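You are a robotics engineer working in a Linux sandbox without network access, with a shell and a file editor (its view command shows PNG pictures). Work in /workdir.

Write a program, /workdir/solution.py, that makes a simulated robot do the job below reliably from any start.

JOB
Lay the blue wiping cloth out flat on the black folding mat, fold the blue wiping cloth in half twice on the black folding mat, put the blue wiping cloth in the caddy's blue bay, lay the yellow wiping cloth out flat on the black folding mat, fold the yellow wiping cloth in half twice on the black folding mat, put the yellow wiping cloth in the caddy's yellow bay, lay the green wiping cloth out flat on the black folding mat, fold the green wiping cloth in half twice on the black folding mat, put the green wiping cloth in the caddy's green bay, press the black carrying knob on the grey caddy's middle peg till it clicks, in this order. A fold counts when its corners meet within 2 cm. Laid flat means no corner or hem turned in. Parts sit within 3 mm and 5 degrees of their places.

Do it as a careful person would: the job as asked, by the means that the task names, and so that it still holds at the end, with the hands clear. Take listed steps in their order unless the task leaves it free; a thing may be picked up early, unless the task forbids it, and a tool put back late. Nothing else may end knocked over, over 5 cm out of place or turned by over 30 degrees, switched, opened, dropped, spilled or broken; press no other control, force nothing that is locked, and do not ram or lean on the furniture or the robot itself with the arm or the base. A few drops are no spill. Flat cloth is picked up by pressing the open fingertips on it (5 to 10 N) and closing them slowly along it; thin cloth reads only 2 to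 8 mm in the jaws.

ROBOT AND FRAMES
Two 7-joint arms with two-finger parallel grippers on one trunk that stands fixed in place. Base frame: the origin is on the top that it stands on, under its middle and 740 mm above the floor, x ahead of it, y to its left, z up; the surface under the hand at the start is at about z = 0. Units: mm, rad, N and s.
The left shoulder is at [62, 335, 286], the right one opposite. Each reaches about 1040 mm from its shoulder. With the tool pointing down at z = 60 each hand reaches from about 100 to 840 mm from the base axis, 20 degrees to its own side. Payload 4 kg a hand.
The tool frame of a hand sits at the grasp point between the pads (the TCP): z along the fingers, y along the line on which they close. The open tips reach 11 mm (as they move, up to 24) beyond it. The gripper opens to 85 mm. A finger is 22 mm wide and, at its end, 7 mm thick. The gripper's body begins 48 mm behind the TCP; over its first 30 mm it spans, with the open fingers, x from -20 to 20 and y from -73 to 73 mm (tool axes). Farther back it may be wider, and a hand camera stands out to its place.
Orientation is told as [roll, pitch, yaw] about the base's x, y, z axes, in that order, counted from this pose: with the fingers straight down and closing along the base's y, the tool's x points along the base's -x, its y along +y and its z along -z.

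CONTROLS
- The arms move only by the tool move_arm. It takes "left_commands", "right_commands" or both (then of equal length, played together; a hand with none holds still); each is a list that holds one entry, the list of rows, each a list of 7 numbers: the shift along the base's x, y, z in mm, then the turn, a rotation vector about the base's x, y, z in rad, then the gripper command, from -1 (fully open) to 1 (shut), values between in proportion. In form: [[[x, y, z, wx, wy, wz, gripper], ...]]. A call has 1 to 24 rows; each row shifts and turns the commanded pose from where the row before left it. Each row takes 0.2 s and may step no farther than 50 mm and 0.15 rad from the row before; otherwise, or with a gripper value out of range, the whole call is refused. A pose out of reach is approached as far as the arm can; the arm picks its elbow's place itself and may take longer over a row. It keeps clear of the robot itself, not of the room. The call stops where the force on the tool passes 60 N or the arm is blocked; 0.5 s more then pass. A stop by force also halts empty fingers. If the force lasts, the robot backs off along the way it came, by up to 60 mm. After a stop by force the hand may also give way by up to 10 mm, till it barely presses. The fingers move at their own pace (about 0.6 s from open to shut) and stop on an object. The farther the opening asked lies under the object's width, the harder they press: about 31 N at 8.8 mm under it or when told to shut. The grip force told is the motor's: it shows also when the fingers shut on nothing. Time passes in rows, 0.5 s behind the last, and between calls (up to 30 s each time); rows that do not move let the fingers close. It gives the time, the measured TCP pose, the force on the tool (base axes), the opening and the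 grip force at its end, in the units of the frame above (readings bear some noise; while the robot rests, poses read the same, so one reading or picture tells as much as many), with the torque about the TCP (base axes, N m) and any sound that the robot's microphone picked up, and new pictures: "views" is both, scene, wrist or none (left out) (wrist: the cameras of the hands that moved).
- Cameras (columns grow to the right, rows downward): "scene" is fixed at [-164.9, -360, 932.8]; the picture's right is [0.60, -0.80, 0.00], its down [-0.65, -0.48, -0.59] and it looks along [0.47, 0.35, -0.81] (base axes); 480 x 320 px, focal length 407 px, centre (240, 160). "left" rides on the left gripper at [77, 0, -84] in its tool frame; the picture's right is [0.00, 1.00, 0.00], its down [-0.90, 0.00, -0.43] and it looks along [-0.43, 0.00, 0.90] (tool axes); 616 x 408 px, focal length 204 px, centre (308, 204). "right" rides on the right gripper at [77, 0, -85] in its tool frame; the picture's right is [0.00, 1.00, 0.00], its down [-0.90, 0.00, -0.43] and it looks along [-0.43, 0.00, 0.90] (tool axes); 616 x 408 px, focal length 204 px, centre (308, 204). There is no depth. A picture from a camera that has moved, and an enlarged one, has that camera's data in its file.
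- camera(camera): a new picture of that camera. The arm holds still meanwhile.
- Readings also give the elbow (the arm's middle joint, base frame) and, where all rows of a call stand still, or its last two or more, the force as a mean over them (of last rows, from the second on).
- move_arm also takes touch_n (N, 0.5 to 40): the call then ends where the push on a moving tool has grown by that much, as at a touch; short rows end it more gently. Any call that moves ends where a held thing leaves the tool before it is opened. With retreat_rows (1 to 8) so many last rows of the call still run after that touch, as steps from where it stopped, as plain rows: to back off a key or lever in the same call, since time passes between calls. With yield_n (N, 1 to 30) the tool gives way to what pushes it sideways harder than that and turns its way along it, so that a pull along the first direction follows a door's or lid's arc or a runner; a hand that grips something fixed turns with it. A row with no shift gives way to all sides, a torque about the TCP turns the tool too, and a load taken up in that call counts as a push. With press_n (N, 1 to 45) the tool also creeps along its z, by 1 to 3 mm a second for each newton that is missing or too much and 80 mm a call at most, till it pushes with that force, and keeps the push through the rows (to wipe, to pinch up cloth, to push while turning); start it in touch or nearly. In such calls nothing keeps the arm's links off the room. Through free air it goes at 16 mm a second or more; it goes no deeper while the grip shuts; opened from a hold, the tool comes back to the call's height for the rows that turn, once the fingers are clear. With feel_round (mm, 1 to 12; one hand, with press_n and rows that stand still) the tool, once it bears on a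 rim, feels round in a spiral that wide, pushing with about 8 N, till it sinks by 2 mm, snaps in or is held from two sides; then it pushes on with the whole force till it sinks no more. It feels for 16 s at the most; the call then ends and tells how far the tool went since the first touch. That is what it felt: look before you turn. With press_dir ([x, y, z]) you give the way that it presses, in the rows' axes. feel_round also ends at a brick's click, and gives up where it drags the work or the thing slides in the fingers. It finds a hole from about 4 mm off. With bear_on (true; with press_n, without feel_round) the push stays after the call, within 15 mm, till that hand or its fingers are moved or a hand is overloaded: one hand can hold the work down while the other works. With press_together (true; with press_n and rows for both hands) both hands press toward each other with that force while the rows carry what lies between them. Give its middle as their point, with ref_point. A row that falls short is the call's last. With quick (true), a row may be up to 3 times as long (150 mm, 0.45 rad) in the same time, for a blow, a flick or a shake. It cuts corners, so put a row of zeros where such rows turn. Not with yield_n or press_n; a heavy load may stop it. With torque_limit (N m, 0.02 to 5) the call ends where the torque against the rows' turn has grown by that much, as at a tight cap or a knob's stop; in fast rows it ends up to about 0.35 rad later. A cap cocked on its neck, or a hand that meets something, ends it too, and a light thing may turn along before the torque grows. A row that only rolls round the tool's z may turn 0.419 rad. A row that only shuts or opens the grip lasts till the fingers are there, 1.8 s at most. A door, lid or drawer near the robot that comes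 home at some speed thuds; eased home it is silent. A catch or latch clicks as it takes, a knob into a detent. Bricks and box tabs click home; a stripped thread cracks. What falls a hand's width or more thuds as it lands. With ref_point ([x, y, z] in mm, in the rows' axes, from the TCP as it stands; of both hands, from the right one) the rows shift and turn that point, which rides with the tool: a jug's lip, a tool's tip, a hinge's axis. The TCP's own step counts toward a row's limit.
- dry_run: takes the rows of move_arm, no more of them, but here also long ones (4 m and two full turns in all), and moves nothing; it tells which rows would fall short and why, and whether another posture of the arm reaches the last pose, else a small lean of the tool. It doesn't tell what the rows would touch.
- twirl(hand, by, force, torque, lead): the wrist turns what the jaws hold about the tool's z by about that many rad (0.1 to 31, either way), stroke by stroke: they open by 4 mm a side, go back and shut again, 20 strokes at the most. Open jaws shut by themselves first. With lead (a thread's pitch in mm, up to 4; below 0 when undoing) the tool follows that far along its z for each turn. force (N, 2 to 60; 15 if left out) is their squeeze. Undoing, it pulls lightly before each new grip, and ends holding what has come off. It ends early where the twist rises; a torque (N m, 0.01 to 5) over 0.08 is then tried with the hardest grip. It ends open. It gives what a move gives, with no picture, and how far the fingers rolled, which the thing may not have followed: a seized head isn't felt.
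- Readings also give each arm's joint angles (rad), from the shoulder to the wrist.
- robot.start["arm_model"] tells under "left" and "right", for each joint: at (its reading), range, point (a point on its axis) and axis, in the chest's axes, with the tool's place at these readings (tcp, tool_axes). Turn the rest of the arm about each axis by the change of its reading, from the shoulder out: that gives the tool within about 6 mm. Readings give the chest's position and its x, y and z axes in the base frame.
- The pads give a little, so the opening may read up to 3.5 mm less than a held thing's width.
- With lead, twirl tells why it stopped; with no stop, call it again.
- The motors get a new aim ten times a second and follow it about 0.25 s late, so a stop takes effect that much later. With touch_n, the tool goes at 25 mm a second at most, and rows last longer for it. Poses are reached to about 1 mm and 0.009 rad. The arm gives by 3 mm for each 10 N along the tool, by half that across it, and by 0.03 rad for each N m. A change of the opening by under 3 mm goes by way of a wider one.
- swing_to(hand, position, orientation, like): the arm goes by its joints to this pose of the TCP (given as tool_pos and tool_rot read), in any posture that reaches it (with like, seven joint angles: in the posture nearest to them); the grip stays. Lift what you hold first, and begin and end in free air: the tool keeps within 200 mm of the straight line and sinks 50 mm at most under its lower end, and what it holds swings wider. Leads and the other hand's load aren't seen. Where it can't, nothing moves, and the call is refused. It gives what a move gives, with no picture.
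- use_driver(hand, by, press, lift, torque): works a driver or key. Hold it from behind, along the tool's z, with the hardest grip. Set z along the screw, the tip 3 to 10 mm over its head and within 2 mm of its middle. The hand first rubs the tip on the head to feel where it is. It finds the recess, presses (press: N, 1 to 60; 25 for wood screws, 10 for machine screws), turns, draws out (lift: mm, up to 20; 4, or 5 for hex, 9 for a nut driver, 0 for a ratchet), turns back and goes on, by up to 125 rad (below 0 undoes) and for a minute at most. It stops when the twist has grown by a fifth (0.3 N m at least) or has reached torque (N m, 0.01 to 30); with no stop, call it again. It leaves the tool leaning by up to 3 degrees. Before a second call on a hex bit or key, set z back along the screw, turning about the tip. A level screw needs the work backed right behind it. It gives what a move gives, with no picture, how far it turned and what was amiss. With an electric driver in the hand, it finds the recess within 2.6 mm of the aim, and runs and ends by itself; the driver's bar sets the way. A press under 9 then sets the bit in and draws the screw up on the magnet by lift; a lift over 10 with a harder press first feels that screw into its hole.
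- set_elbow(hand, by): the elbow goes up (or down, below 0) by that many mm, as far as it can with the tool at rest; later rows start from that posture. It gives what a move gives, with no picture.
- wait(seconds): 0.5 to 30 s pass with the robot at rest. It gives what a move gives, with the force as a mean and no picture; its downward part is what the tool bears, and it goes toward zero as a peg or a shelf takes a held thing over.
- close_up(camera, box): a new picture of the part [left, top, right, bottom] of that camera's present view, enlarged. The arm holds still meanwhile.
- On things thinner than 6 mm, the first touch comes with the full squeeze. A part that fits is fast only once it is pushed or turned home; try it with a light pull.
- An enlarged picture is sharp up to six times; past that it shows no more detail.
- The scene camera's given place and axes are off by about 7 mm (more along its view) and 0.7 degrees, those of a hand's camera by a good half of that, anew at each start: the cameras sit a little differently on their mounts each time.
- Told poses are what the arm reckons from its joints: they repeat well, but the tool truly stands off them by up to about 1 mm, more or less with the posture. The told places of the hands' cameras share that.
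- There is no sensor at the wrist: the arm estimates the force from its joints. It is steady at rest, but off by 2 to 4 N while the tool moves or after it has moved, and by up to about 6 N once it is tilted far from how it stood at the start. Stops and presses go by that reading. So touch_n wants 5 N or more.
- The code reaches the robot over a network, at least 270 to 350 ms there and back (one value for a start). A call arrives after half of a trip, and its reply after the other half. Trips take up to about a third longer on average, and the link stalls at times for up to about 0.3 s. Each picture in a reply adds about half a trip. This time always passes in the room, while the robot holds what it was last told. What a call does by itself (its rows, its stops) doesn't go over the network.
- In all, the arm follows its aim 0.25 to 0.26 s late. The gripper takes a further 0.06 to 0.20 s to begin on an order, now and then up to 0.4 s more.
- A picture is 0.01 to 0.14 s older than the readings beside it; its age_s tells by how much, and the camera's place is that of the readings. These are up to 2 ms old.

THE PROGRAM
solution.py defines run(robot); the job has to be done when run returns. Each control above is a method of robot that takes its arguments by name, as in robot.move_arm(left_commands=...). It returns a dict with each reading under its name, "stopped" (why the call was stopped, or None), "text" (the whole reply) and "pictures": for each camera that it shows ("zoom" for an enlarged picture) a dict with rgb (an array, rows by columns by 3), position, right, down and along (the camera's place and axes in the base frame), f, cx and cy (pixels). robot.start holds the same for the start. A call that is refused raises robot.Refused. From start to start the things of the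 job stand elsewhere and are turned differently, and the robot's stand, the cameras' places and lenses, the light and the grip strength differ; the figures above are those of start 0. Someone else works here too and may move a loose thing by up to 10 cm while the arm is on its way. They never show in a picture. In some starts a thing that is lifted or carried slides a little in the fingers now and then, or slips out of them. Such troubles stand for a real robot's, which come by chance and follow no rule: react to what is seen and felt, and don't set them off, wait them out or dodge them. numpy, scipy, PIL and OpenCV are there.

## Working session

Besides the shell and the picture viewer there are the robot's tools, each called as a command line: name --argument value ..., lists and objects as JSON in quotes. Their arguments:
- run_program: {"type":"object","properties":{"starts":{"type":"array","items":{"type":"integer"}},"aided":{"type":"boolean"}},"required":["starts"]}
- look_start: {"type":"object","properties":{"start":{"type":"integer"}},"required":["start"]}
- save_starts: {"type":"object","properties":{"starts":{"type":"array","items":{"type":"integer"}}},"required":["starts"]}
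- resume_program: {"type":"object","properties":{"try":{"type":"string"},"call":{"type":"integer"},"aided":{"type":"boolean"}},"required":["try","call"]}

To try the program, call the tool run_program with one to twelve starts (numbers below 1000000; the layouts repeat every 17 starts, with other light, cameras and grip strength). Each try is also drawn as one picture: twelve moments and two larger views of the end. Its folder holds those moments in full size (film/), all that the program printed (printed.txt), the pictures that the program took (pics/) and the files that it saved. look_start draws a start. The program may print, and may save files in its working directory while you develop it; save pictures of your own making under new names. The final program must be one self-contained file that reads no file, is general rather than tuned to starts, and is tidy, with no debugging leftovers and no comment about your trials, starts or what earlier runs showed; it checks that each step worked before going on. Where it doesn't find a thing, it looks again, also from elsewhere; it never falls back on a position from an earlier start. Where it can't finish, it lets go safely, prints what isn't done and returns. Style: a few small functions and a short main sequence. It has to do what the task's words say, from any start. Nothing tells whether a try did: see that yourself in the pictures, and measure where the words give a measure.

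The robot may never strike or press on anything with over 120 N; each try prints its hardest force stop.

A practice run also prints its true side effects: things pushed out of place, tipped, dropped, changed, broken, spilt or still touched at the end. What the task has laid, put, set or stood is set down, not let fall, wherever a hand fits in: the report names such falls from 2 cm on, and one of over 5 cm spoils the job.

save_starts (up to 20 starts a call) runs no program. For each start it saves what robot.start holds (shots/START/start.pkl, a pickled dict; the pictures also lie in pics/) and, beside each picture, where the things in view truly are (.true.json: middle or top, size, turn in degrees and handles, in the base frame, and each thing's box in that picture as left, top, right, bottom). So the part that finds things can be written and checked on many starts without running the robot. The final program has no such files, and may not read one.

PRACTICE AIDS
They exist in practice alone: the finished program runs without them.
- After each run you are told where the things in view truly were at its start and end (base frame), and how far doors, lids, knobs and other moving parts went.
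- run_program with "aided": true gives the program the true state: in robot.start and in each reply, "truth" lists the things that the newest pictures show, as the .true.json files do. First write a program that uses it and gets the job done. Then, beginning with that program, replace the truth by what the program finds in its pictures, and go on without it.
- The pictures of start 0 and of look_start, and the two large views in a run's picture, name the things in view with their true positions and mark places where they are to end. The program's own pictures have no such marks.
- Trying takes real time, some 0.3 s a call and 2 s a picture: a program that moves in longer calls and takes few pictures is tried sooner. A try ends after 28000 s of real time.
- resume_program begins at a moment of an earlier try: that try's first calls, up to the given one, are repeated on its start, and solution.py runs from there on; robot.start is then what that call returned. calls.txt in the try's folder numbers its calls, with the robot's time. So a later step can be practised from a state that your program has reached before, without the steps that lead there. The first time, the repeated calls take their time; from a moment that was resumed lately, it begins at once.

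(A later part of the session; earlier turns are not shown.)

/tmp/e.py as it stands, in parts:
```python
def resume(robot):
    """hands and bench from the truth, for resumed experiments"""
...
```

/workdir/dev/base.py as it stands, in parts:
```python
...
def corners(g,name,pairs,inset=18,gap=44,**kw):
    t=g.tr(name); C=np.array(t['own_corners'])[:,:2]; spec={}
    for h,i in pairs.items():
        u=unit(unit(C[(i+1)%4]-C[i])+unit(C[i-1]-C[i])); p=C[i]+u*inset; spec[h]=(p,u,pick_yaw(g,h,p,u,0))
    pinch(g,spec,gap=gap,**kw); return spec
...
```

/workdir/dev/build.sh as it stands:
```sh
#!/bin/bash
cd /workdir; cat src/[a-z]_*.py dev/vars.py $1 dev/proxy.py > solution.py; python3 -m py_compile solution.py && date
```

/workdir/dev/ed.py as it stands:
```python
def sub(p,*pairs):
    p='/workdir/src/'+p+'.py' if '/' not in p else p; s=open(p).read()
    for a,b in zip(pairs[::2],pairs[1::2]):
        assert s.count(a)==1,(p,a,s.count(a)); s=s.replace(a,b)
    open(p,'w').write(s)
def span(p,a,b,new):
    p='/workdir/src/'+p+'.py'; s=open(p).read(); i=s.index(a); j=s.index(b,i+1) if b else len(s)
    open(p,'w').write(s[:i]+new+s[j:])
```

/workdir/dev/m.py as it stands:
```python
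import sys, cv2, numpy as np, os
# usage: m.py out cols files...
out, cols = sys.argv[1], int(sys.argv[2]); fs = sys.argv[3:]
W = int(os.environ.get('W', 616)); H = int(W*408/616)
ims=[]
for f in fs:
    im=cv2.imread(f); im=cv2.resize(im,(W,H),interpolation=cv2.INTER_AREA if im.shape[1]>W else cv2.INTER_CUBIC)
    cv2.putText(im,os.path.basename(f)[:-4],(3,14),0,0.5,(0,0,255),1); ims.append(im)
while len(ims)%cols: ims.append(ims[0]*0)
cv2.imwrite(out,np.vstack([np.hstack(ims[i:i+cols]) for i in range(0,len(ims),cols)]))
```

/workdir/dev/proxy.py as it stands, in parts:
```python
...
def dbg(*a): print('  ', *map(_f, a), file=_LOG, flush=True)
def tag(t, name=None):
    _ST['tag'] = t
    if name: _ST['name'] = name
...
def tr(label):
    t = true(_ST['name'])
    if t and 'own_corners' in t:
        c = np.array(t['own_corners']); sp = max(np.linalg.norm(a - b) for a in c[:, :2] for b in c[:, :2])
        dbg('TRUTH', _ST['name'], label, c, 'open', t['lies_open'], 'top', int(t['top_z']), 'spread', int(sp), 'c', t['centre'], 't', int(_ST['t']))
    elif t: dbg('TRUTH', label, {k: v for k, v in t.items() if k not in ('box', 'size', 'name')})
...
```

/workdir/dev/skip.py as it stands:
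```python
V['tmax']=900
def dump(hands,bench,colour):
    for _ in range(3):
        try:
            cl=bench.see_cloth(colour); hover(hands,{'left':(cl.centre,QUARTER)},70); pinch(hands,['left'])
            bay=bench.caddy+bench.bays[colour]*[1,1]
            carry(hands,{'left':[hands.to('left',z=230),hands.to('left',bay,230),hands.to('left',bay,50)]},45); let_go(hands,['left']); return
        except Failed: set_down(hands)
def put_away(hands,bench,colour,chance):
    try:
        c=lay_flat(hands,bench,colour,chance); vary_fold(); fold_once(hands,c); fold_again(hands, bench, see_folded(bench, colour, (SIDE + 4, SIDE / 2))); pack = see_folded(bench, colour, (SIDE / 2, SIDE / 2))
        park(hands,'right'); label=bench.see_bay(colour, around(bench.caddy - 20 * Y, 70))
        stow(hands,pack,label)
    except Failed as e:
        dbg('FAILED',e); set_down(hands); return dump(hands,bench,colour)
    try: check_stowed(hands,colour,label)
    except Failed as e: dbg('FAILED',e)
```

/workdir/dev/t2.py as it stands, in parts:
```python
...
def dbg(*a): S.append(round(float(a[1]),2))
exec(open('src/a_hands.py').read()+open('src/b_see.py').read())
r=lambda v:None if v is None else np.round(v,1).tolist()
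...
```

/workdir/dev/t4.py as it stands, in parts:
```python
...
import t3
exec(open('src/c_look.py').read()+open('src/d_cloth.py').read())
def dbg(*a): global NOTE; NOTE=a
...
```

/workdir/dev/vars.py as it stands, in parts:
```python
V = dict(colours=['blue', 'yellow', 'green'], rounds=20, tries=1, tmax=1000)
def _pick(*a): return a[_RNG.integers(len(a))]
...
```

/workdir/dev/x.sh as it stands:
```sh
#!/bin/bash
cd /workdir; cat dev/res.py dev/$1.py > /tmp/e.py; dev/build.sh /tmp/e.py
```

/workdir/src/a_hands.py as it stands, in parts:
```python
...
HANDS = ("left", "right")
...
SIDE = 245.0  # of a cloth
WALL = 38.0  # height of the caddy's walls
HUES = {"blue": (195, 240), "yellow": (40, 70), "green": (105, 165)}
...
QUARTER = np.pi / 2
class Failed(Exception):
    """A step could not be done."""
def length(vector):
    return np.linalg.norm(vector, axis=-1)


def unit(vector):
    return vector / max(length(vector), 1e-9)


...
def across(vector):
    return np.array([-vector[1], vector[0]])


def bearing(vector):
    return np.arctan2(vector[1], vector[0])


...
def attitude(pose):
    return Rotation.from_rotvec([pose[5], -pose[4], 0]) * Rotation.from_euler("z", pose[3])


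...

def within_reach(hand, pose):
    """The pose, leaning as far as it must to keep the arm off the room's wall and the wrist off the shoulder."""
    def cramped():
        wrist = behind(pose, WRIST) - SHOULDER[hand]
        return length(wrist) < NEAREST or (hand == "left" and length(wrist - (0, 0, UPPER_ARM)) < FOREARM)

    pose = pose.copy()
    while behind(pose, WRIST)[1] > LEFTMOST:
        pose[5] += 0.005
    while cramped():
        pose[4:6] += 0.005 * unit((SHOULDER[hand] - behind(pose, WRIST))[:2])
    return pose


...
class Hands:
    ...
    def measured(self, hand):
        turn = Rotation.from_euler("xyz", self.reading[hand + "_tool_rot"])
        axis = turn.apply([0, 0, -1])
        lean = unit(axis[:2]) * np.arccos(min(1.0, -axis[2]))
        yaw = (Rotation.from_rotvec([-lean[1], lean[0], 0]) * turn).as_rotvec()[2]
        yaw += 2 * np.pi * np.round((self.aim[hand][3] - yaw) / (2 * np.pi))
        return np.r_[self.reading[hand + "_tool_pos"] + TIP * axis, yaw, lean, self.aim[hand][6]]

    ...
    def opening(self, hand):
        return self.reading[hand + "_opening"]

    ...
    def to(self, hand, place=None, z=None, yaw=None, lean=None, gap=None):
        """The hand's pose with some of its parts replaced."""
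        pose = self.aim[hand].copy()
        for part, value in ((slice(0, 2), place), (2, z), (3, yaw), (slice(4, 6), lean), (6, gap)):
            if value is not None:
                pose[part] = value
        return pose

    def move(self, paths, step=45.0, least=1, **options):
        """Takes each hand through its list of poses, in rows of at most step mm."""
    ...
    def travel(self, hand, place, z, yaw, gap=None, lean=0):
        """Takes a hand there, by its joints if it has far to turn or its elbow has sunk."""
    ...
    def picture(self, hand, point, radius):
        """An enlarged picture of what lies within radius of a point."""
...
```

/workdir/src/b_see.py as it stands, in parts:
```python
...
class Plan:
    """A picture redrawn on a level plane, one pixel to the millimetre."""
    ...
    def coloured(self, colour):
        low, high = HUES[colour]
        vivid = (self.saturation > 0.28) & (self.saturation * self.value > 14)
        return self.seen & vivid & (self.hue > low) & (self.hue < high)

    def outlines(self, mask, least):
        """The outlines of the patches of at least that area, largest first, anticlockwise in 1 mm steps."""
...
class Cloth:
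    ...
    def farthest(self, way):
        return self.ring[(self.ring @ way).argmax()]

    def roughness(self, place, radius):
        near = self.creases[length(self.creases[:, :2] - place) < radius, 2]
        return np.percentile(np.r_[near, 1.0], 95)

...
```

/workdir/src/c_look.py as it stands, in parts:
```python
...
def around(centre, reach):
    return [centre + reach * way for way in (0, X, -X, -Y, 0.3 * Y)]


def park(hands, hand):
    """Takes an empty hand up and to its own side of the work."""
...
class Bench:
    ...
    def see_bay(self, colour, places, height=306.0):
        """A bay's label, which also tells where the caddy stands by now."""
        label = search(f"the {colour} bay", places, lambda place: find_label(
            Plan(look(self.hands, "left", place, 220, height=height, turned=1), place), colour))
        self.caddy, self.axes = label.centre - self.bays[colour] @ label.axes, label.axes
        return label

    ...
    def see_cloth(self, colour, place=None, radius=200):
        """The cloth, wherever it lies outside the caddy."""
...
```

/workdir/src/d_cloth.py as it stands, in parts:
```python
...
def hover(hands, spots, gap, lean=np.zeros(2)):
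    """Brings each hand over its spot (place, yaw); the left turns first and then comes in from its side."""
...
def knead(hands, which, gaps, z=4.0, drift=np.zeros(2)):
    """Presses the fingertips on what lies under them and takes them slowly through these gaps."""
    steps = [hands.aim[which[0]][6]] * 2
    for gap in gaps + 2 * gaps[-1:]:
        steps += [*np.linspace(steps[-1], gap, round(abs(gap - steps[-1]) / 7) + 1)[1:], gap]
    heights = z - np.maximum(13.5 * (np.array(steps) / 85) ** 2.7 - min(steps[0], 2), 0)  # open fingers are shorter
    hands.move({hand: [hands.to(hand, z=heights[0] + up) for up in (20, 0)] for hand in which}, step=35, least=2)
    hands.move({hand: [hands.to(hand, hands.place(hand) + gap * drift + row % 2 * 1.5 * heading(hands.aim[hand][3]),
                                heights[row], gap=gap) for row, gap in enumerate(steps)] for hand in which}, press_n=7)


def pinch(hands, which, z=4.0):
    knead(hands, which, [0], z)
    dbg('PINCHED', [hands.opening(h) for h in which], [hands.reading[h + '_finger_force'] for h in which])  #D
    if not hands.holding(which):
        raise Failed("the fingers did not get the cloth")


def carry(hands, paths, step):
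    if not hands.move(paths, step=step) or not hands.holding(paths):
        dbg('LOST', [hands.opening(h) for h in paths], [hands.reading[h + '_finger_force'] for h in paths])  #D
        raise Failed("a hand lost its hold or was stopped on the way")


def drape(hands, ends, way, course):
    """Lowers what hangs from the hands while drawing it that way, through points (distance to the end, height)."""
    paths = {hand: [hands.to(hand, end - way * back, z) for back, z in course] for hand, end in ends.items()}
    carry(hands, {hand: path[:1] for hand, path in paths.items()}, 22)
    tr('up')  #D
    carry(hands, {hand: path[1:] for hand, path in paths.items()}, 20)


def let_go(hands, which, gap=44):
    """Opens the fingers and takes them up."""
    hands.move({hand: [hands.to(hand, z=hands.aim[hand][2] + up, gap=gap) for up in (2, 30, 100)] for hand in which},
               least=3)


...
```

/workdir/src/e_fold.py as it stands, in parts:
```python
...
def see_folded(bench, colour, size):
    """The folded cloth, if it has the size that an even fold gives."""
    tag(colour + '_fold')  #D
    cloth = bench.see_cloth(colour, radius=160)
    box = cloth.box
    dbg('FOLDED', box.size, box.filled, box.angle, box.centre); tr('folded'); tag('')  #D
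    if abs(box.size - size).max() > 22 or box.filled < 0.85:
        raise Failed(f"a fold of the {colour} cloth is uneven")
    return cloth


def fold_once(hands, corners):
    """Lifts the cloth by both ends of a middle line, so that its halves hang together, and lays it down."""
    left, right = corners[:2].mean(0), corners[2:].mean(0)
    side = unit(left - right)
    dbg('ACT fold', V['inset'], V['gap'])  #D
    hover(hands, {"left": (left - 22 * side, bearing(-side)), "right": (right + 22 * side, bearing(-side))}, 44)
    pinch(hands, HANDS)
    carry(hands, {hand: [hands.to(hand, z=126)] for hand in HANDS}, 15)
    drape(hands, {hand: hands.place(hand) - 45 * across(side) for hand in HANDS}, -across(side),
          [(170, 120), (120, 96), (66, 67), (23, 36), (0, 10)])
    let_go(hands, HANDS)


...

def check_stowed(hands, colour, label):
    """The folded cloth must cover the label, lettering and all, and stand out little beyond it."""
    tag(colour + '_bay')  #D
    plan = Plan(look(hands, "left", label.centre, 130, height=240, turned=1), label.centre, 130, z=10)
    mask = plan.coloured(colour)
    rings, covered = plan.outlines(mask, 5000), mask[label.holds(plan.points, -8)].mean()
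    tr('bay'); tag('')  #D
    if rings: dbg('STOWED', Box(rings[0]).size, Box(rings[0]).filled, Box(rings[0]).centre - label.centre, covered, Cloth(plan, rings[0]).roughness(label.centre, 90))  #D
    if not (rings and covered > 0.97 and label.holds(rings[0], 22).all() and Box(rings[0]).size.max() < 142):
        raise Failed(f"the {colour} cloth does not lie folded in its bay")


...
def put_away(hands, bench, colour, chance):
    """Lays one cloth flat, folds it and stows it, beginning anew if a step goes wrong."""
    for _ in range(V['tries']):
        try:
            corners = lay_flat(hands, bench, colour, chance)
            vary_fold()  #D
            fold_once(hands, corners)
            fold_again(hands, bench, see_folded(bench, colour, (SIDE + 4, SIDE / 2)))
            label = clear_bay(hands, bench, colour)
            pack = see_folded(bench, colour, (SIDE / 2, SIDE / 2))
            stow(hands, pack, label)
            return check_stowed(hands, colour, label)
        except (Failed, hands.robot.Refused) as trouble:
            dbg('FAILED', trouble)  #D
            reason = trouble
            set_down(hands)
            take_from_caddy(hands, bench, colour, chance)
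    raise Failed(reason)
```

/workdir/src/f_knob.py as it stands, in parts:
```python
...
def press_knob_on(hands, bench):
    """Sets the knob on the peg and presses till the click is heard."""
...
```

```bash
cd /workdir; cat > /tmp/p.py <<'EOF'
exec(open('dev/ed.py').read())
span('src/e_fold.py','def fold_once','def check_stowed','''def see_corner(hands, colour, guess, outward):
    """The cloth's corner near a guess, as the right hand sees it from where it is."""
    tag('corner')  #D
    plan = Plan(hands.picture("right", np.r_[guess, 4], 45), guess, 45)
    tag('')  #D
    for ring in plan.outlines(plan.coloured(colour), 200):
        dbg('CORNER', ring[(ring @ outward).argmax()], guess); tr('corner')  #D
        return ring[(ring @ outward).argmax()]
    raise Failed(f"a corner of the {colour} cloth is not where it was")


def fold_once(hands, corners):
    """Lifts the cloth by both ends of a middle line, so that its halves hang together, and lays it down."""
    left, right = corners[:2].mean(0), corners[2:].mean(0)
    along = unit(left - right)
    dbg('ACT fold')  #D
    hover(hands, {"left": (left - 22 * along, bearing(-along)), "right": (right + 22 * along, bearing(-along))}, 44)
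    pinch(hands, HANDS)
    carry(hands, {hand: [hands.to(hand, z=126)] for hand in HANDS}, 15)
    ahead = (FOLD_LINE - corners[:, 0].mean()) * X
    drape(hands, {hand: hands.place(hand) + ahead for hand in HANDS}, -across(along),
          [(170, 120), (120, 96), (66, 67), (23, 36), (0, 10)])
    let_go(hands, HANDS)


def jaw(hands, hand, place, z, lean, gap, yaw=None):
    """The pose of a leaning hand that has the tip of its lower finger there."""
    pose = hands.to(hand, place, z, yaw, lean, gap)
    tips = attitude(pose).apply([[0, side * gap / 2, shortening(gap)] for side in (1, -1)])
    pose[:3] -= tips[tips[:, 2].argmin()]
    return pose


def grip_fold(hands, edge, inward, layers):
    """Slips the left hand's lower finger under a folded edge while the upper one comes straight down on it."""
    hover(hands, {"left": (edge, bearing(-across(inward)))}, 36, 0.5 * inward)
    hands.move({"left": [jaw(hands, "left", edge + (17 - 0.88 * gap) * inward, z, 0.5 * inward, gap)
                         for z, gap in ((35, 36), (7.5, 36), (7.5, 18), (7.5, 0), (7.5, 0))]}, least=3)
    dbg('GRIP', hands.opening("left"))  #D
    if hands.opening("left") < 0.65 * layers:
        raise Failed("the fingers did not get all layers of a fold")


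def clamp_end(hands, strip, colour):
    """The left hand raises the strip's fold, so that the right one gets a finger under both layers of its end."""
    side, along = strip.box.axes
    edge, lean = strip.nearest(strip.farthest(side - along) + 22 * along), 0.75 * along
    grip_fold(hands, edge, -side, 2)
    carry(hands, {"left": [hands.to("left", edge - 30 * side + 14 * along, 66, lean=-0.6 * side - 0.25 * along)]}, 15)
    corner = strip.farthest(-side - along) + 12 * side
    hands.travel("right", corner + 55 * side - 40 * along, 70, bearing(side), 60, lean)
    corner, yaw = see_corner(hands, colour, corner, -side - along), hands.aim["right"][3]
    place = corner + 24 * side + 22 * along
    hands.move({"right": [jaw(hands, "right", place + 32 * side - 40 * along, 11, lean, 60, yaw + 0.35)]}, step=20)
    hands.move({"right": [jaw(hands, "right", place + 32 * side, 11, lean, 60),
                          jaw(hands, "right", place, 11, lean, 60, yaw)]}, step=8)
    hands.move({"right": [jaw(hands, "right", place, 11, lean, gap) for gap in (45, 30, 15, 0, 0)],
                "left": [hands.to("left", edge - (10 + 0.3 * z) * side + 10 * along, z) for z in (50, 40, 30, 20, 15)]},
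               least=2)
    let_go(hands, ["left"], 30)
    hands.move({"left": [hands.to("left", edge + 60 * side + 100 * along, 160, lean=0)]})
    dbg('CLAMP', hands.opening("right"), hands.place("right")); tr('clamp')  #D
    if hands.opening("right") < 1.3:
        raise Failed("the fingers did not get both layers")


def fold_again(hands, strip, colour):
    """Takes the strip's right end over onto its left end, corner on corner."""
    side, along = strip.box.axes
    clamp_end(hands, strip, colour)
    hands.travel("left", np.array([560.0, 280.0]), 200, QUARTER)
    start = hands.place("right")
    carry(hands, {"right": [hands.to("right", start + ahead * along, z, lean=lean * along)
                            for ahead, z, lean in ((20, 55, 0.75), (72, 85, 0.5), (122, 80, 0.2))]}, 15)
    end = see_corner(hands, colour, strip.farthest(along - side), along - side) + 31 * side - 26 * along
    carry(hands, {"right": [hands.to("right", end - back * along, z, lean=lean * along)
                            for back, z, lean in ((30, 55, -0.2), (0, 14, -0.5))]}, 15)
    dbg('END', end); tr('end')  #D
    hands.move({"right": [hands.to("right", end + ahead * along, z, gap=20)
                          for ahead, z in ((0, 14), (25, 25), (40, 100))]}, least=3)


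def stow(hands, pack, label):
    """Takes the folded cloth by its last fold and draws it over the bay's wall, which combs the layers together."""
    (side, along), way = pack.box.axes, label.axes[0]
    edge = pack.nearest((pack.farthest(side - along) + pack.farthest(-side - along)) / 2)
    dbg('ACT stow', V['lean'], V['z'])  #D
    grip_fold(hands, edge, along, 4)
    tr('grip')  #D
    carry(hands, {"left": [hands.to("left", edge + ahead * along, z) for ahead, z in ((30, 60), (70, 120), (90, 170))]}, 15)
    course = [hands.to("left", label.centre + ahead * way, z, label.angle + QUARTER, -lean * way) for ahead, z, lean in
              ((-100, 170, V['lean']), (-104, V['z'], V['lean']), (-50, 105, V['lean']), (0, 60, 0.5), (25, 35, 0.4), (48, 11, 0.25))]
    carry(hands, {"left": course[:2]}, 20)
    tr('up')  #D
    carry(hands, {"left": course[2:]}, 12)
    let_go(hands, ["left"], 20)


''')
sub('src/e_fold.py','''            fold_again(hands, bench, see_folded(bench, colour, (SIDE + 4, SIDE / 2)))''','''            fold_again(hands, see_folded(bench, colour, (SIDE / 2, SIDE + 4)), colour)''',
"box.angle, box.centre); tr","box.angle, box.centre, cloth.spread * 100); tr")
sub('src/a_hands.py','WALL = 38.0','FOLD_LINE = 385.0  # how far ahead a fold must lie for both hands to lean over it\nWALL = 38.0',
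'def within_reach','''def shortening(gap):
    """How much shorter the open fingers are than the shut ones."""
    return 13.5 * (gap / 85) ** 2.7


def within_reach''')
sub('src/d_cloth.py','13.5 * (np.array(steps) / 85) ** 2.7 - min(steps[0], 2), 0)  # open fingers are shorter','shortening(np.array(steps)) - min(steps[0], 2), 0)')
sub('src/b_see.py','    def roughness','''    def nearest(self, place):
        return self.ring[length(self.ring - place).argmin()]

    def roughness''')
sub('dev/skip.py',"fold_again(hands, bench, see_folded(bench, colour, (SIDE + 4, SIDE / 2)))","fold_again(hands, see_folded(bench, colour, (SIDE / 2, SIDE + 4)), colour)","V['tmax']=900","V['tmax']=800\ndef press_knob_on(h,b): pass")
span('dev/vars.py',"    V['inset']","\n","    V['lean'] = _pick(.6,.85); V['z'] = _pick(124,134)")
EOF
python3 /tmp/p.py; cat dev/vars.py dev/ed.py; cat > dev/e65.py <<'EOF'
V['cal']=dict(right=[4.3,2.2,-1.1],left=[3.4,3.7,.4])
def run(robot):
    g,b=resume(robot); V['lean']=.85; V['z']=124
    fold_again(g,see_folded(b,'blue',(SIDE/2,SIDE+4)),'blue'); pack=see_folded(b,'blue',(SIDE/2,SIDE/2))
    park(g,'right'); label=b.see_bay('yellow', around(b.caddy - 20 * Y, 70))
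    stow(g,pack,label); check_stowed(g,'blue',label)
EOF
dev/x.sh e65
```

```text
V = dict(colours=['blue', 'yellow', 'green'], rounds=20, tries=1, tmax=1000)
def _pick(*a): return a[_RNG.integers(len(a))]
def vary_lay():
    if _ST['t'] > V['tmax']: raise TimeoutError
    V['endz'] = 10; V['shake'] = 1; V['low'] = 60
def vary_fold():
    V['inset'] = _pick(1, 4, 7); V['gap'] = 44; V['bite'] = _pick(7, 12); V['z3'] = 7; V['grip'] = _pick(0.8, 1.15); V['way'] = 1.17
def sub(p,*pairs):
    p='/workdir/src/'+p+'.py' if '/' not in p else p; s=open(p).read()
    for a,b in zip(pairs[::2],pairs[1::2]):
        assert s.count(a)==1,(p,a,s.count(a)); s=s.replace(a,b)
    open(p,'w').write(s)
def span(p,a,b,new):
    p='/workdir/src/'+p+'.py'; s=open(p).read(); i=s.index(a); j=s.index(b,i+1) if b else len(s)
    open(p,'w').write(s[:i]+new+s[j:])
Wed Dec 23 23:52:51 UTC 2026Traceback (most recent call last):
  File "/tmp/p.py", line 2, in <module>
    span('src/e_fold.py','def fold_once','def check_stowed','''def see_corner(hands, colour, guess, outward):
    ~~~~^^^^^^^^^^^^^^^^^^^^^^^^^^^^^^^^^^^^^^^^^^^^^^^^^^^^^^^^^^^^^^^^^^^^^^^^^^^^^^^^^^^^^^^^^^^^^^^^^^^^^
        """The cloth's corner near a guess, as the right hand sees it from where it is."""
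        ^^^^^^^^^^^^^^^^^^^^^^^^^^^^^^^^^^^^^^^^^^^^^^^^^^^^^^^^^^^^^^^^^^^^^^^^^^^^^^^^^^
    ...<95 lines>...
    
    
    ''')
    ^^^^
  File "<string>", line 7, in span
FileNotFoundError: [Errno 2] No such file or directory: '/workdir/src/src/e_fold.py.py'
```

resume_program --try "059_start23" --call 70 --aided true

```text
start 23: the program ran to its end; ended at 217 s after 3 calls; force stops 0; side effects: none; picture: runs/065_start23/film.png
truly, at the start (base frame, mm): blue wiping cloth middle [374.0, -57.0, 20.0], its own corners [[415.0, 31.0, 3.0], [406.0, -72.0, 3.0], [375.0, -175.0, 3.0], [318.0, -11.0, 22.0]], 32% lying open; black folding mat top [360.0, -95.0, 2.0], turned -90.0 degrees; caddy's blue bay top [278.0, 165.0, 4.0], turned -90.0 degrees; yellow wiping cloth middle [275.0, -389.0, 15.0], its own corners [[225.0, -398.0, 25.0], [237.0, -458.0, 1.0], [407.0, -368.0, 4.0], [226.0, -275.0, 5.0]], 43% lying open; caddy's yellow bay top [278.0, 330.0, 4.0], turned -90.0 degrees; green wiping cloth middle [492.0, -421.0, 14.0], its own corners [[391.0, -338.0, 1.0], [535.0, -395.0, 1.0], [592.0, -435.0, 1.0], [520.0, -530.0, 7.0]], 40% lying open; caddy's green bay top [443.0, 165.0, 4.0], turned -90.0 degrees; black carrying knob middle [474.0, 357.0, 29.0], turned -14.0 degrees; grey caddy middle [360.0, 248.0, 27.0], turned -90.0 degrees; glove box middle [670.0, 140.0, 30.0], turned -93.0 degrees; swab box middle [670.0, -70.0, 23.0], turned -91.0 degrees; hand paste tin middle [670.0, -260.0, 30.0], turned -90.0 degrees; hairnet box middle [670.0, -460.0, 35.0], turned -87.0 degrees
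truly, at the end (base frame, mm): blue wiping cloth middle [357.0, -88.0, 5.0], its own corners [[303.0, 34.0, 3.0], [304.0, -209.0, 3.0], [298.0, -212.0, 3.0], [298.0, 33.0, 3.0]], 51% lying open; black folding mat top [360.0, -95.0, 2.0], turned -90.0 degrees; caddy's blue bay top [278.0, 165.0, 4.0], turned -90.0 degrees; yellow wiping cloth middle [275.0, -389.0, 15.0], its own corners [[225.0, -398.0, 25.0], [237.0, -458.0, 1.0], [407.0, -368.0, 4.0], [226.0, -275.0, 5.0]], 43% lying open; caddy's yellow bay top [278.0, 330.0, 4.0], turned -90.0 degrees; green wiping cloth middle [492.0, -421.0, 14.0], its own corners [[391.0, -338.0, 1.0], [535.0, -395.0, 1.0], [592.0, -435.0, 1.0], [520.0, -530.0, 7.0]], 40% lying open; caddy's green bay top [443.0, 165.0, 4.0], turned -90.0 degrees; black carrying knob middle [474.0, 357.0, 29.0], turned -14.0 degrees; grey caddy middle [360.0, 248.0, 27.0], turned -90.0 degrees; glove box middle [670.0, 140.0, 30.0], turned -93.0 degrees; swab box middle [670.0, -70.0, 23.0], turned -91.0 degrees
ot))
         ~~~~^^^^^^^^^^^^^^^
  File "solution.py", line 1084, in run
    fold_again(g,see_folded(b,'blue',(SIDE/2,SIDE+4)),'blue'); pack=see_folded(b,'blue',(SIDE/2,SIDE/2))
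    ~~~~~~~~~~^^^^^^^^^^^^^^^^^^^^^^^^^^^^^^^^^^^^^^^^^^^^^^^
  File "solution.py", line 873, in fold_again
    along, side = strip.box.axes
                  ^^^^^^^^^
AttributeError: 'str' object has no attribute 'box'
```

```bash
cd /workdir; d=$(ls -d runs/[0-9]* | tail -1); grep -v '^#' $d/log.txt | cut -c1-170;  W=320 python3 dev/m.py v/a.png 6 $d/c*.jpg
```

```text
   FOLDED [126,251] 0.97 0.02 [357,-92]
   TRUTH blue folded [[303,34,3],[304,-209,3],[298,-212,3],[298,33,3]] open 0.51 top 18 spread 246 c [357,-88,5] t 216
   EXC Traceback (most recent call last):
  File "solution.py", line 1137, in run
    try: _run(_Proxy(robot))
         ~~~~^^^^^^^^^^^^^^^
  File "solution.py", line 1084, in run
    fold_again(g,see_folded(b,'blue',(SIDE/2,SIDE+4)),'blue'); pack=see_folded(b,'blue',(SIDE/2,SIDE/2))
    ~~~~~~~~~~^^^^^^^^^^^^^^^^^^^^^^^^^^^^^^^^^^^^^^^^^^^^^^^
  File "solution.py", line 873, in fold_again
    along, side = strip.box.axes
                  ^^^^^^^^^
AttributeError: 'str' object has no attribute 'box'
```

View /workdir/v/a.png

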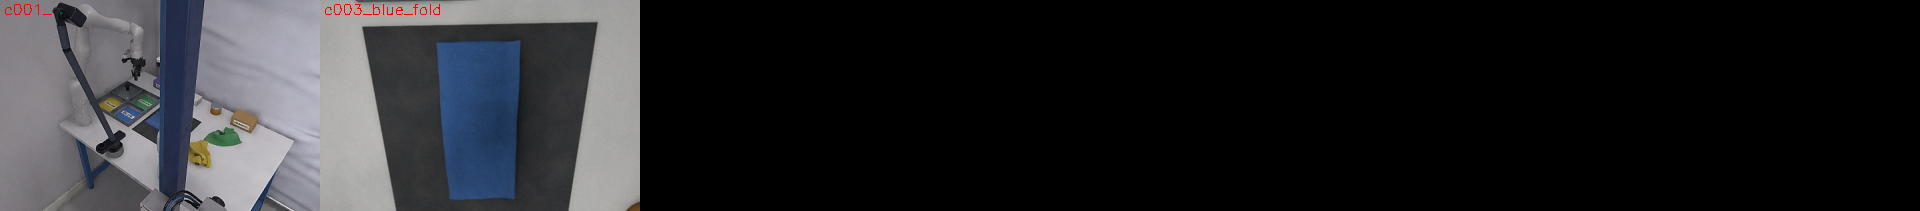

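```bash
cd /workdir; sed -i "s|p='/workdir/src/'+p+'.py'; s=open(p).read(); i=|p='/workdir/src/'+p+'.py' if '/' not in p else p; s=open(p).read(); i=|" dev/ed.py; python3 /tmp/p.py && dev/x.sh e65
```

```text
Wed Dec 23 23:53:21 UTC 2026
```

resume_program --try "059_start23" --call 70 --aided true

```text
start 23: the program ran to its end; ended at 217 s after 3 calls; force stops 0; side effects: none; picture: runs/066_start23/film.png
truly, at the start (base frame, mm): blue wiping cloth middle [374.0, -57.0, 20.0], its own corners [[415.0, 31.0, 3.0], [406.0, -72.0, 3.0], [375.0, -175.0, 3.0], [318.0, -11.0, 22.0]], 32% lying open; black folding mat top [360.0, -95.0, 2.0], turned -90.0 degrees; caddy's blue bay top [278.0, 165.0, 4.0], turned -90.0 degrees; yellow wiping cloth middle [275.0, -389.0, 15.0], its own corners [[225.0, -398.0, 25.0], [237.0, -458.0, 1.0], [407.0, -368.0, 4.0], [226.0, -275.0, 5.0]], 43% lying open; caddy's yellow bay top [278.0, 330.0, 4.0], turned -90.0 degrees; green wiping cloth middle [492.0, -421.0, 14.0], its own corners [[391.0, -338.0, 1.0], [535.0, -395.0, 1.0], [592.0, -435.0, 1.0], [520.0, -530.0, 7.0]], 40% lying open; caddy's green bay top [443.0, 165.0, 4.0], turned -90.0 degrees; black carrying knob middle [474.0, 357.0, 29.0], turned -14.0 degrees; grey caddy middle [360.0, 248.0, 27.0], turned -90.0 degrees; glove box middle [670.0, 140.0, 30.0], turned -93.0 degrees; swab box middle [670.0, -70.0, 23.0], turned -91.0 degrees; hand paste tin middle [670.0, -260.0, 30.0], turned -90.0 degrees; hairnet box middle [670.0, -460.0, 35.0], turned -87.0 degrees
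truly, at the end (base frame, mm): blue wiping cloth middle [357.0, -88.0, 5.0], its own corners [[303.0, 34.0, 3.0], [304.0, -209.0, 3.0], [298.0, -212.0, 3.0], [298.0, 33.0, 3.0]], 51% lying open; black folding mat top [360.0, -95.0, 2.0], turned -90.0 degrees; caddy's blue bay top [278.0, 165.0, 4.0], turned -90.0 degrees; yellow wiping cloth middle [275.0, -389.0, 15.0], its own corners [[225.0, -398.0, 25.0], [237.0, -458.0, 1.0], [407.0, -368.0, 4.0], [226.0, -275.0, 5.0]], 43% lying open; caddy's yellow bay top [278.0, 330.0, 4.0], turned -90.0 degrees; green wiping cloth middle [492.0, -421.0, 14.0], its own corners [[391.0, -338.0, 1.0], [535.0, -395.0, 1.0], [592.0, -435.0, 1.0], [520.0, -530.0, 7.0]], 40% lying open; caddy's green bay top [443.0, 165.0, 4.0], turned -90.0 degrees; black carrying knob middle [474.0, 357.0, 29.0], turned -14.0 degrees; grey caddy middle [360.0, 248.0, 27.0], turned -90.0 degrees; glove box middle [670.0, 140.0, 30.0], turned -93.0 degrees; swab box middle [670.0, -70.0, 23.0], turned -91.0 degrees
*np.cos(t))*inw,zz,t*inw,gap) for zz,gap in ((35,36),(z,36),(z,18),(z,0),(z,0))]},least=4); dbg('grip',g.opening(h))
               ~~~^^^^^^^^^^^^^^^^^^^^^^^^^^^^^^^^^^^^^^^^^^^^^
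  File "solution.py", line 1130, in jaw
    pose=g.to(h,point,z,yaw,lean,gap)
  File "solution.py", line 125, in to
    pose = self.aim[hand].copy()
           ~~~~~~~~^^^^^^
TypeError: unhashable type: 'numpy.ndarray'
```

```bash
cd /workdir; d=$(ls -d runs/[0-9]* | tail -1); grep -v '^#' $d/log.txt | cut -c1-170;  W=230 python3 dev/m.py v/a.png 7 $d/c*.jpg
```

```text
   FOLDED [126,251] 0.97 0.02 [357,-92] 51.12
   TRUTH blue folded [[303,34,3],[304,-209,3],[298,-212,3],[298,33,3]] open 0.51 top 18 spread 246 c [357,-88,5] t 216
   EXC Traceback (most recent call last):
  File "solution.py", line 1192, in run
    try: _run(_Proxy(robot))
         ~~~~^^^^^^^^^^^^^^^
  File "solution.py", line 1139, in run
    fold_again(g,see_folded(b,'blue',(SIDE/2,SIDE+4)),'blue'); pack=see_folded(b,'blue',(SIDE/2,SIDE/2))
    ~~~~~~~~~~^^^^^^^^^^^^^^^^^^^^^^^^^^^^^^^^^^^^^^^^^^^^^^^
  File "solution.py", line 926, in fold_again
    clamp_end(hands, strip, colour)
    ~~~~~~~~~^^^^^^^^^^^^^^^^^^^^^^
  File "solution.py", line 904, in clamp_end
    grip_fold(hands, edge, -side, 2)
    ~~~~~~~~~^^^^^^^^^^^^^^^^^^^^^^^
  File "solution.py", line 1135, in grip_fold
    g.move({h:[jaw(g,h,p+(bite-gap*np.cos(t))*inw,zz,t*inw,gap) for zz,gap in ((35,36),(z,36),(z,18),(z,0),(z,0))]},least=4); dbg('grip',g.opening(h))
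               ~~~^^^^^^^^^^^^^^^^^^^^^^^^^^^^^^^^^^^^^^^^^^^^^
  File "solution.py", line 1130, in jaw
    pose=g.to(h,point,z,yaw,lean,gap)
  File "solution.py", line 125, in to
    pose = self.aim[hand].copy()
           ~~~~~~~~^^^^^^
TypeError: unhashable type: 'numpy.ndarray'
```

View /workdir/v/a.png

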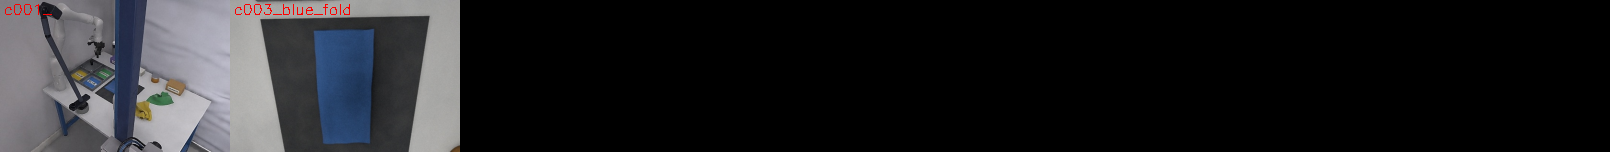

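```bash
cd /workdir; python3 - <<'EOF'
s=open('dev/res.py').read(); open('dev/res.py','w').write(s[:s.index('def jaw')])
EOF
cat > dev/y.sh <<'EOF'
#!/bin/bash
cd /workdir; d=$(ls -d runs/[0-9]* | tail -1); grep -v '^#' $d/log.txt | cut -c1-170;  W=${W:-230} python3 dev/m.py v/a.png ${1:-7} $d/c*.jpg; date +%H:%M
EOF
chmod +x dev/y.sh; dev/x.sh e65
```

```text
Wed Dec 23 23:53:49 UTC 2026
```

resume_program --try "059_start23" --call 70 --aided true

```text
start 23: the program ran to its end; ended at 291 s after 29 calls; force stops 0; side effects: wc blue is still touched; picture: runs/067_start23/film.png
truly, at the start (base frame, mm): blue wiping cloth middle [374.0, -57.0, 20.0], its own corners [[415.0, 31.0, 3.0], [406.0, -72.0, 3.0], [375.0, -175.0, 3.0], [318.0, -11.0, 22.0]], 32% lying open; black folding mat top [360.0, -95.0, 2.0], turned -90.0 degrees; caddy's blue bay top [278.0, 165.0, 4.0], turned -90.0 degrees; yellow wiping cloth middle [275.0, -389.0, 15.0], its own corners [[225.0, -398.0, 25.0], [237.0, -458.0, 1.0], [407.0, -368.0, 4.0], [226.0, -275.0, 5.0]], 43% lying open; caddy's yellow bay top [278.0, 330.0, 4.0], turned -90.0 degrees; green wiping cloth middle [492.0, -421.0, 14.0], its own corners [[391.0, -338.0, 1.0], [535.0, -395.0, 1.0], [592.0, -435.0, 1.0], [520.0, -530.0, 7.0]], 40% lying open; caddy's green bay top [443.0, 165.0, 4.0], turned -90.0 degrees; black carrying knob middle [474.0, 357.0, 29.0], turned -14.0 degrees; grey caddy middle [360.0, 248.0, 27.0], turned -90.0 degrees; glove box middle [670.0, 140.0, 30.0], turned -93.0 degrees; swab box middle [670.0, -70.0, 23.0], turned -91.0 degrees; hand paste tin middle [670.0, -260.0, 30.0], turned -90.0 degrees; hairnet box middle [670.0, -460.0, 35.0], turned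 -87.0 degrees
truly, at the end (base frame, mm): blue wiping cloth middle [359.0, -28.0, 5.0], its own corners [[303.0, 30.0, 3.0], [302.0, 22.0, 8.0], [300.0, 28.0, 6.0], [301.0, 33.0, 4.0]], 28% lying open; black folding mat top [360.0, -95.0, 2.0], turned -90.0 degrees; caddy's blue bay top [278.0, 165.0, 4.0], turned -90.0 degrees; yellow wiping cloth middle [275.0, -389.0, 15.0], its own corners [[225.0, -398.0, 25.0], [237.0, -458.0, 1.0], [407.0, -368.0, 4.0], [226.0, -275.0, 5.0]], 43% lying open; caddy's yellow bay top [278.0, 330.0, 4.0], turned -90.0 degrees; green wiping cloth middle [492.0, -421.0, 14.0], its own corners [[391.0, -338.0, 1.0], [535.0, -395.0, 1.0], [592.0, -435.0, 1.0], [520.0, -530.0, 7.0]], 40% lying open; caddy's green bay top [443.0, 165.0, 4.0], turned -90.0 degrees; black carrying knob middle [474.0, 357.0, 29.0], turned -14.0 degrees; swab box middle [670.0, -70.0, 23.0], turned -91.0 degrees; hairnet box middle [670.0, -460.0, 35.0], turned -87.0 degrees; grey caddy middle [360.0, 248.0, 27.0], turned -90.0 degrees; hand paste tin middle [670.0, -260.0, 30.0], turned -90.0 degrees; glove box middle [670.0, 140.0, 30.0], turned -93.0 degrees
le "solution.py", line 1134, in run
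    stow(g,pack,label); check_stowed(g,'blue',label)
    ~~~~^^^^^^^^^^^^^^
  File "solution.py", line 944, in stow
    grip_fold(hands, edge, along, 4)
    ~~~~~~~~~^^^^^^^^^^^^^^^^^^^^^^^
  File "solution.py", line 897, in grip_fold
    raise Failed("the fingers did not get all layers of a fold")
<run_path>.Failed: the fingers did not get all layers of a fold
```

```bash
cd /workdir; dev/y.sh
```

```text
   FOLDED [126,251] 0.97 0.02 [357,-92] 51.11
   TRUTH blue folded [[303,34,3],[304,-209,3],[298,-212,3],[298,33,3]] open 0.51 top 18 spread 246 c [357,-88,5] t 216
   TEXT left hand out of reach, approached as far as the arm can: row 2 (row 2: joint 4 at its end (1 is at the shoulder); short by 6.0 mm and 0.052 rad)
   GRIP 1.90
   CORNER [307,-218] [312,-214]
   TRUTH blue corner [[304,29,3],[315,-216,3],[309,-219,3],[299,27,3]] open 0.46 top 79 spread 248 c [358,-92,14] t 247
   CLAMP 1.90 [331,-196]
   TRUTH blue clamp [[304,28,3],[310,-208,24],[303,-210,28],[299,27,4]] open 0.50 top 28 spread 238 c [360,-93,6] t 260
   CORNER [299,27] [297,31]
   TRUTH blue corner [[304,28,3],[307,-77,97],[301,-76,101],[300,27,4]] open 0.32 top 101 spread 105 c [356,-62,25] t 268
   END [330,1]
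   TRUTH blue end [[304,29,3],[307,10,30],[301,13,31],[303,31,4]] open 0.27 top 32 spread 21 c [360,-31,7] t 271
   FOLDED [129,126] 0.97 0.01 [361,-32] 26.20
   TRUTH blue folded [[304,29,3],[303,20,8],[300,27,7],[302,31,4]] open 0.27 top 16 spread 11 c [360,-30,5] t 277
   ACT stow 0.85 124
   GRIP 0.80
   EXC Traceback (most recent call last):
  File "solution.py", line 1185, in run
    try: _run(_Proxy(robot))
         ~~~~^^^^^^^^^^^^^^^
  File "solution.py", line 1134, in run
    stow(g,pack,label); check_stowed(g,'blue',label)
    ~~~~^^^^^^^^^^^^^^
  File "solution.py", line 944, in stow
    grip_fold(hands, edge, along, 4)
    ~~~~~~~~~^^^^^^^^^^^^^^^^^^^^^^^
  File "solution.py", line 897, in grip_fold
    raise Failed("the fingers did not get all layers of a fold")
<run_path>.Failed: the fingers did not get all layers of a fold

23:56
```

```bash
cd /workdir; grep '^#' runs/067*/log.txt | tail -8 | cut -c1-140; cat > /tmp/p.py <<'EOF'
exec(open('dev/ed.py').read())
span('e_fold','''    hover(hands, {"left": (edge, bearing(-across''','''    dbg('GRIP''','''    hover(hands, {"left": (edge, bearing(-across(inward)))}, 34, 0.35 * inward)
    hands.move({"left": [jaw(hands, "left", edge + (17 - 0.94 * gap) * inward, z, 0.35 * inward, gap)
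                         for z, gap in ((25, 34), (4.2, 34), (4.2, 22), (4.2, 13), (7.5, 0), (7.5, 0))]}, least=3)
''')
sub('e_fold','- 26 * along','- 23 * along','''hands.to("left", edge + ahead * along, z) for ahead, z in''','''hands.to("left", edge + ahead * along, z, lean=0.5 * along)
                           for ahead, z in''',"""dbg('GRIP', hands.opening("left"))""","""dbg('GRIP', hands.opening("left"), hands.reading['left_contact_force'])""")
EOF
python3 /tmp/p.py; cat > dev/e68.py <<'EOF'
V['cal']=dict(right=[4.3,2.2,-1.1],left=[3.4,3.7,.4])
_gf=grip_fold
def grip_fold(g,*a):
    try: _gf(g,*a)
    finally: g.picture('left',g.measured('left')[:3],70)
def run(robot):
    g,b=resume(robot); V['lean']=.85; V['z']=124
    pack=see_folded(b,'blue',(SIDE/2,SIDE/2))
    park(g,'right'); label=b.see_bay('yellow', around(b.caddy - 20 * Y, 70))
    stow(g,pack,label); check_stowed(g,'blue',label)
EOF
dev/x.sh e68
```

```text
#22 [115] t=277.0 swing blue_fold r=[378,-108,330] y-0.9 F[0,1,0] o=20.0/0.1 e[135,-298]
#23 [116] t=277.0 close blue_fold 
#24 [118] t=280.1 move_  r=[420,-399,223] y-1.7 F[0,0,0] o=20.0/0.0 e[156,-339]
#25 [119] t=281.7 move_  l=[361,238,330] y1.6 F[1,0,0] o=30.0/0.1 e[84,327]
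#26 [120] t=281.7 close  
#27 [122] t=286.0 swing  l=[362,-95,174] y0.0 F[-1,0,-1] o=30.0/0.0 e[196,127]
#28 [123] t=287.4 move_  l=[361,-106,111] y0.0 F[0,-2,0] o=35.9/0.1 e[214,0]
#29 [130] t=291.2 move_  l=[363,-91,30] y0.0 F[1,0,1] o=0.8/30.1 e[221,-14]
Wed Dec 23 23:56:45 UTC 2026
```

resume_program --try "067_start23" --call 92 --aided true

```text
start 23: the program ran to its end; ended at 295 s after 10 calls; force stops 0; side effects: wc blue is still touched; picture: runs/068_start23/film.png
truly, at the start (base frame, mm): blue wiping cloth middle [374.0, -57.0, 20.0], its own corners [[415.0, 31.0, 3.0], [406.0, -72.0, 3.0], [375.0, -175.0, 3.0], [318.0, -11.0, 22.0]], 32% lying open; black folding mat top [360.0, -95.0, 2.0], turned -90.0 degrees; caddy's blue bay top [278.0, 165.0, 4.0], turned -90.0 degrees; yellow wiping cloth middle [275.0, -389.0, 15.0], its own corners [[225.0, -398.0, 25.0], [237.0, -458.0, 1.0], [407.0, -368.0, 4.0], [226.0, -275.0, 5.0]], 43% lying open; caddy's yellow bay top [278.0, 330.0, 4.0], turned -90.0 degrees; green wiping cloth middle [492.0, -421.0, 14.0], its own corners [[391.0, -338.0, 1.0], [535.0, -395.0, 1.0], [592.0, -435.0, 1.0], [520.0, -530.0, 7.0]], 40% lying open; caddy's green bay top [443.0, 165.0, 4.0], turned -90.0 degrees; black carrying knob middle [474.0, 357.0, 29.0], turned -14.0 degrees; grey caddy middle [360.0, 248.0, 27.0], turned -90.0 degrees; glove box middle [670.0, 140.0, 30.0], turned -93.0 degrees; swab box middle [670.0, -70.0, 23.0], turned -91.0 degrees; hand paste tin middle [670.0, -260.0, 30.0], turned -90.0 degrees; hairnet box middle [670.0, -460.0, 35.0], turned -87.0 degrees
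truly, at the end (base frame, mm): blue wiping cloth middle [365.0, -28.0, 5.0], its own corners [[315.0, 38.0, 3.0], [311.0, 18.0, 11.0], [313.0, 35.0, 13.0], [314.0, 41.0, 4.0]], 27% lying open; black folding mat top [360.0, -95.0, 2.0], turned -90.0 degrees; caddy's blue bay top [278.0, 165.0, 4.0], turned -90.0 degrees; yellow wiping cloth middle [275.0, -389.0, 15.0], its own corners [[225.0, -398.0, 25.0], [237.0, -458.0, 1.0], [407.0, -368.0, 4.0], [226.0, -275.0, 5.0]], 43% lying open; caddy's yellow bay top [278.0, 330.0, 4.0], turned -90.0 degrees; green wiping cloth middle [492.0, -421.0, 14.0], its own corners [[391.0, -338.0, 1.0], [535.0, -395.0, 1.0], [592.0, -435.0, 1.0], [520.0, -530.0, 7.0]], 40% lying open; caddy's green bay top [443.0, 165.0, 4.0], turned -90.0 degrees; black carrying knob middle [474.0, 357.0, 29.0], turned -14.0 degrees; swab box middle [670.0, -70.0, 23.0], turned -91.0 degrees; hairnet box middle [670.0, -460.0, 35.0], turned -87.0 degrees; grey caddy middle [360.0, 248.0, 27.0], turned -90.0 degrees; hand paste tin middle [670.0, -260.0, 30.0], turned -90.0 degrees; glove box middle [670.0, 140.0, 30.0], turned -93.0 degrees
bel)
    ~~~~^^^^^^^^^^^^^^
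  File "solution.py", line 944, in stow
    grip_fold(hands, edge, along, 4)
    ~~~~~~~~~^^^^^^^^^^^^^^^^^^^^^^^
  File "solution.py", line 1133, in grip_fold
    try: _gf(g,*a)
         ~~~^^^^^^
  File "solution.py", line 897, in grip_fold
    raise Failed("the fingers did not get all layers of a fold")
<run_path>.Failed: the fingers did not get all layers of a fold
```

```bash
cd /workdir; W=300 dev/y.sh 5
```

```text
   FOLDED [129,126] 0.96 0.01 [361,-32] 26.19
   TRUTH blue folded [[304,29,3],[303,20,8],[300,27,7],[302,31,4]] open 0.27 top 16 spread 11 c [360,-30,5] t 278
   ACT stow 0.85 124
   GRIP 2.40 [-2.4,-2.1,3.3]
   EXC Traceback (most recent call last):
  File "solution.py", line 1190, in run
    try: _run(_Proxy(robot))
         ~~~~^^^^^^^^^^^^^^^
  File "solution.py", line 1139, in run
    stow(g,pack,label); check_stowed(g,'blue',label)
    ~~~~^^^^^^^^^^^^^^
  File "solution.py", line 944, in stow
    grip_fold(hands, edge, along, 4)
    ~~~~~~~~~^^^^^^^^^^^^^^^^^^^^^^^
  File "solution.py", line 1133, in grip_fold
    try: _gf(g,*a)
         ~~~^^^^^^
  File "solution.py", line 897, in grip_fold
    raise Failed("the fingers did not get all layers of a fold")
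<run_path>.Failed: the fingers did not get all layers of a fold

23:59
```

View /workdir/v/a.png

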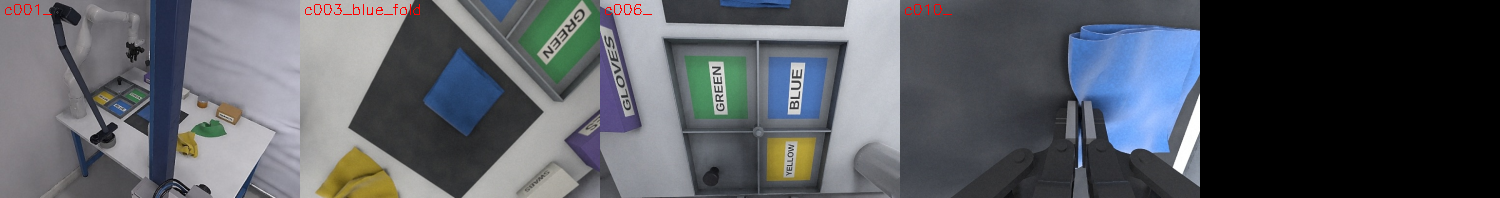

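```bash
cd /workdir; W=760 python3 dev/m.py v/a.png 2 runs/068*/c010*.jpg runs/063*/c008*.jpg
```

```text
(no output)
```

View /workdir/v/a.png

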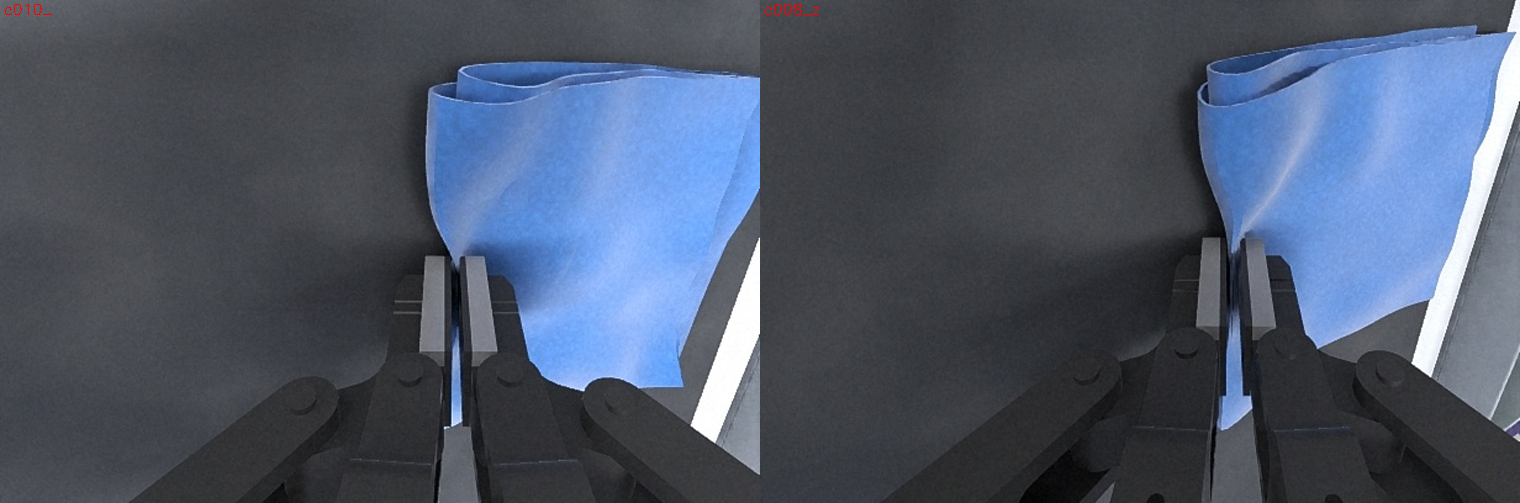

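```bash
cd /workdir
cat > dev/e69.py <<'EOF'
V['cal']=dict(right=[4.3,2.2,-1.1],left=[3.4,3.7,.4])
def run(robot):
    g,b=resume(robot); R='right'
    for t,path in ((.3,((-12,25,30),(-12,3.8,30),(3,3.8,24),(9,14,18),(11,14,0),(11,14,0))),
                   (.35,((-16,25,30),(-16,4.2,30),(2,4.2,14),(6,8,8),(13,8,0),(13,8,0))),
                   (.5,((-16,25,34),(-16,5.2,34),(2,5.2,20),(17,9,0),(17,9,0)))):
        pk=b.see_cloth('blue',radius=160); tr('see'); sd,al=pk.box.axes; inw=unit(al-sd); M=pk.farthest(-inw); dbg(M)
        hover(g,{R:(M,bearing(-across(inw)))},30,t*inw)
        g.move({R:[jaw(g,R,M+a*inw,z,t*inw,gap) for a,z,gap in path]},least=3); dbg('grip',g.opening(R)); tr('grip')
        tag('z'); g.picture(R,g.measured(R)[:3],45); tag('')
        p=g.place(R)
        g.move({R:[g.to(R,p+15*inw,60)]},step=15); dbg(g.opening(R)); tr('up')
        tag('z'); g.picture(R,g.measured(R)[:3],70); tag('')
        g.move({R:[g.to(R,p-10*inw,9)]},step=15); let_go(g,[R],20)
    b.see_cloth('blue',radius=160); tr('see')
EOF
dev/x.sh e69
```

```text
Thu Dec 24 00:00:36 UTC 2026
```

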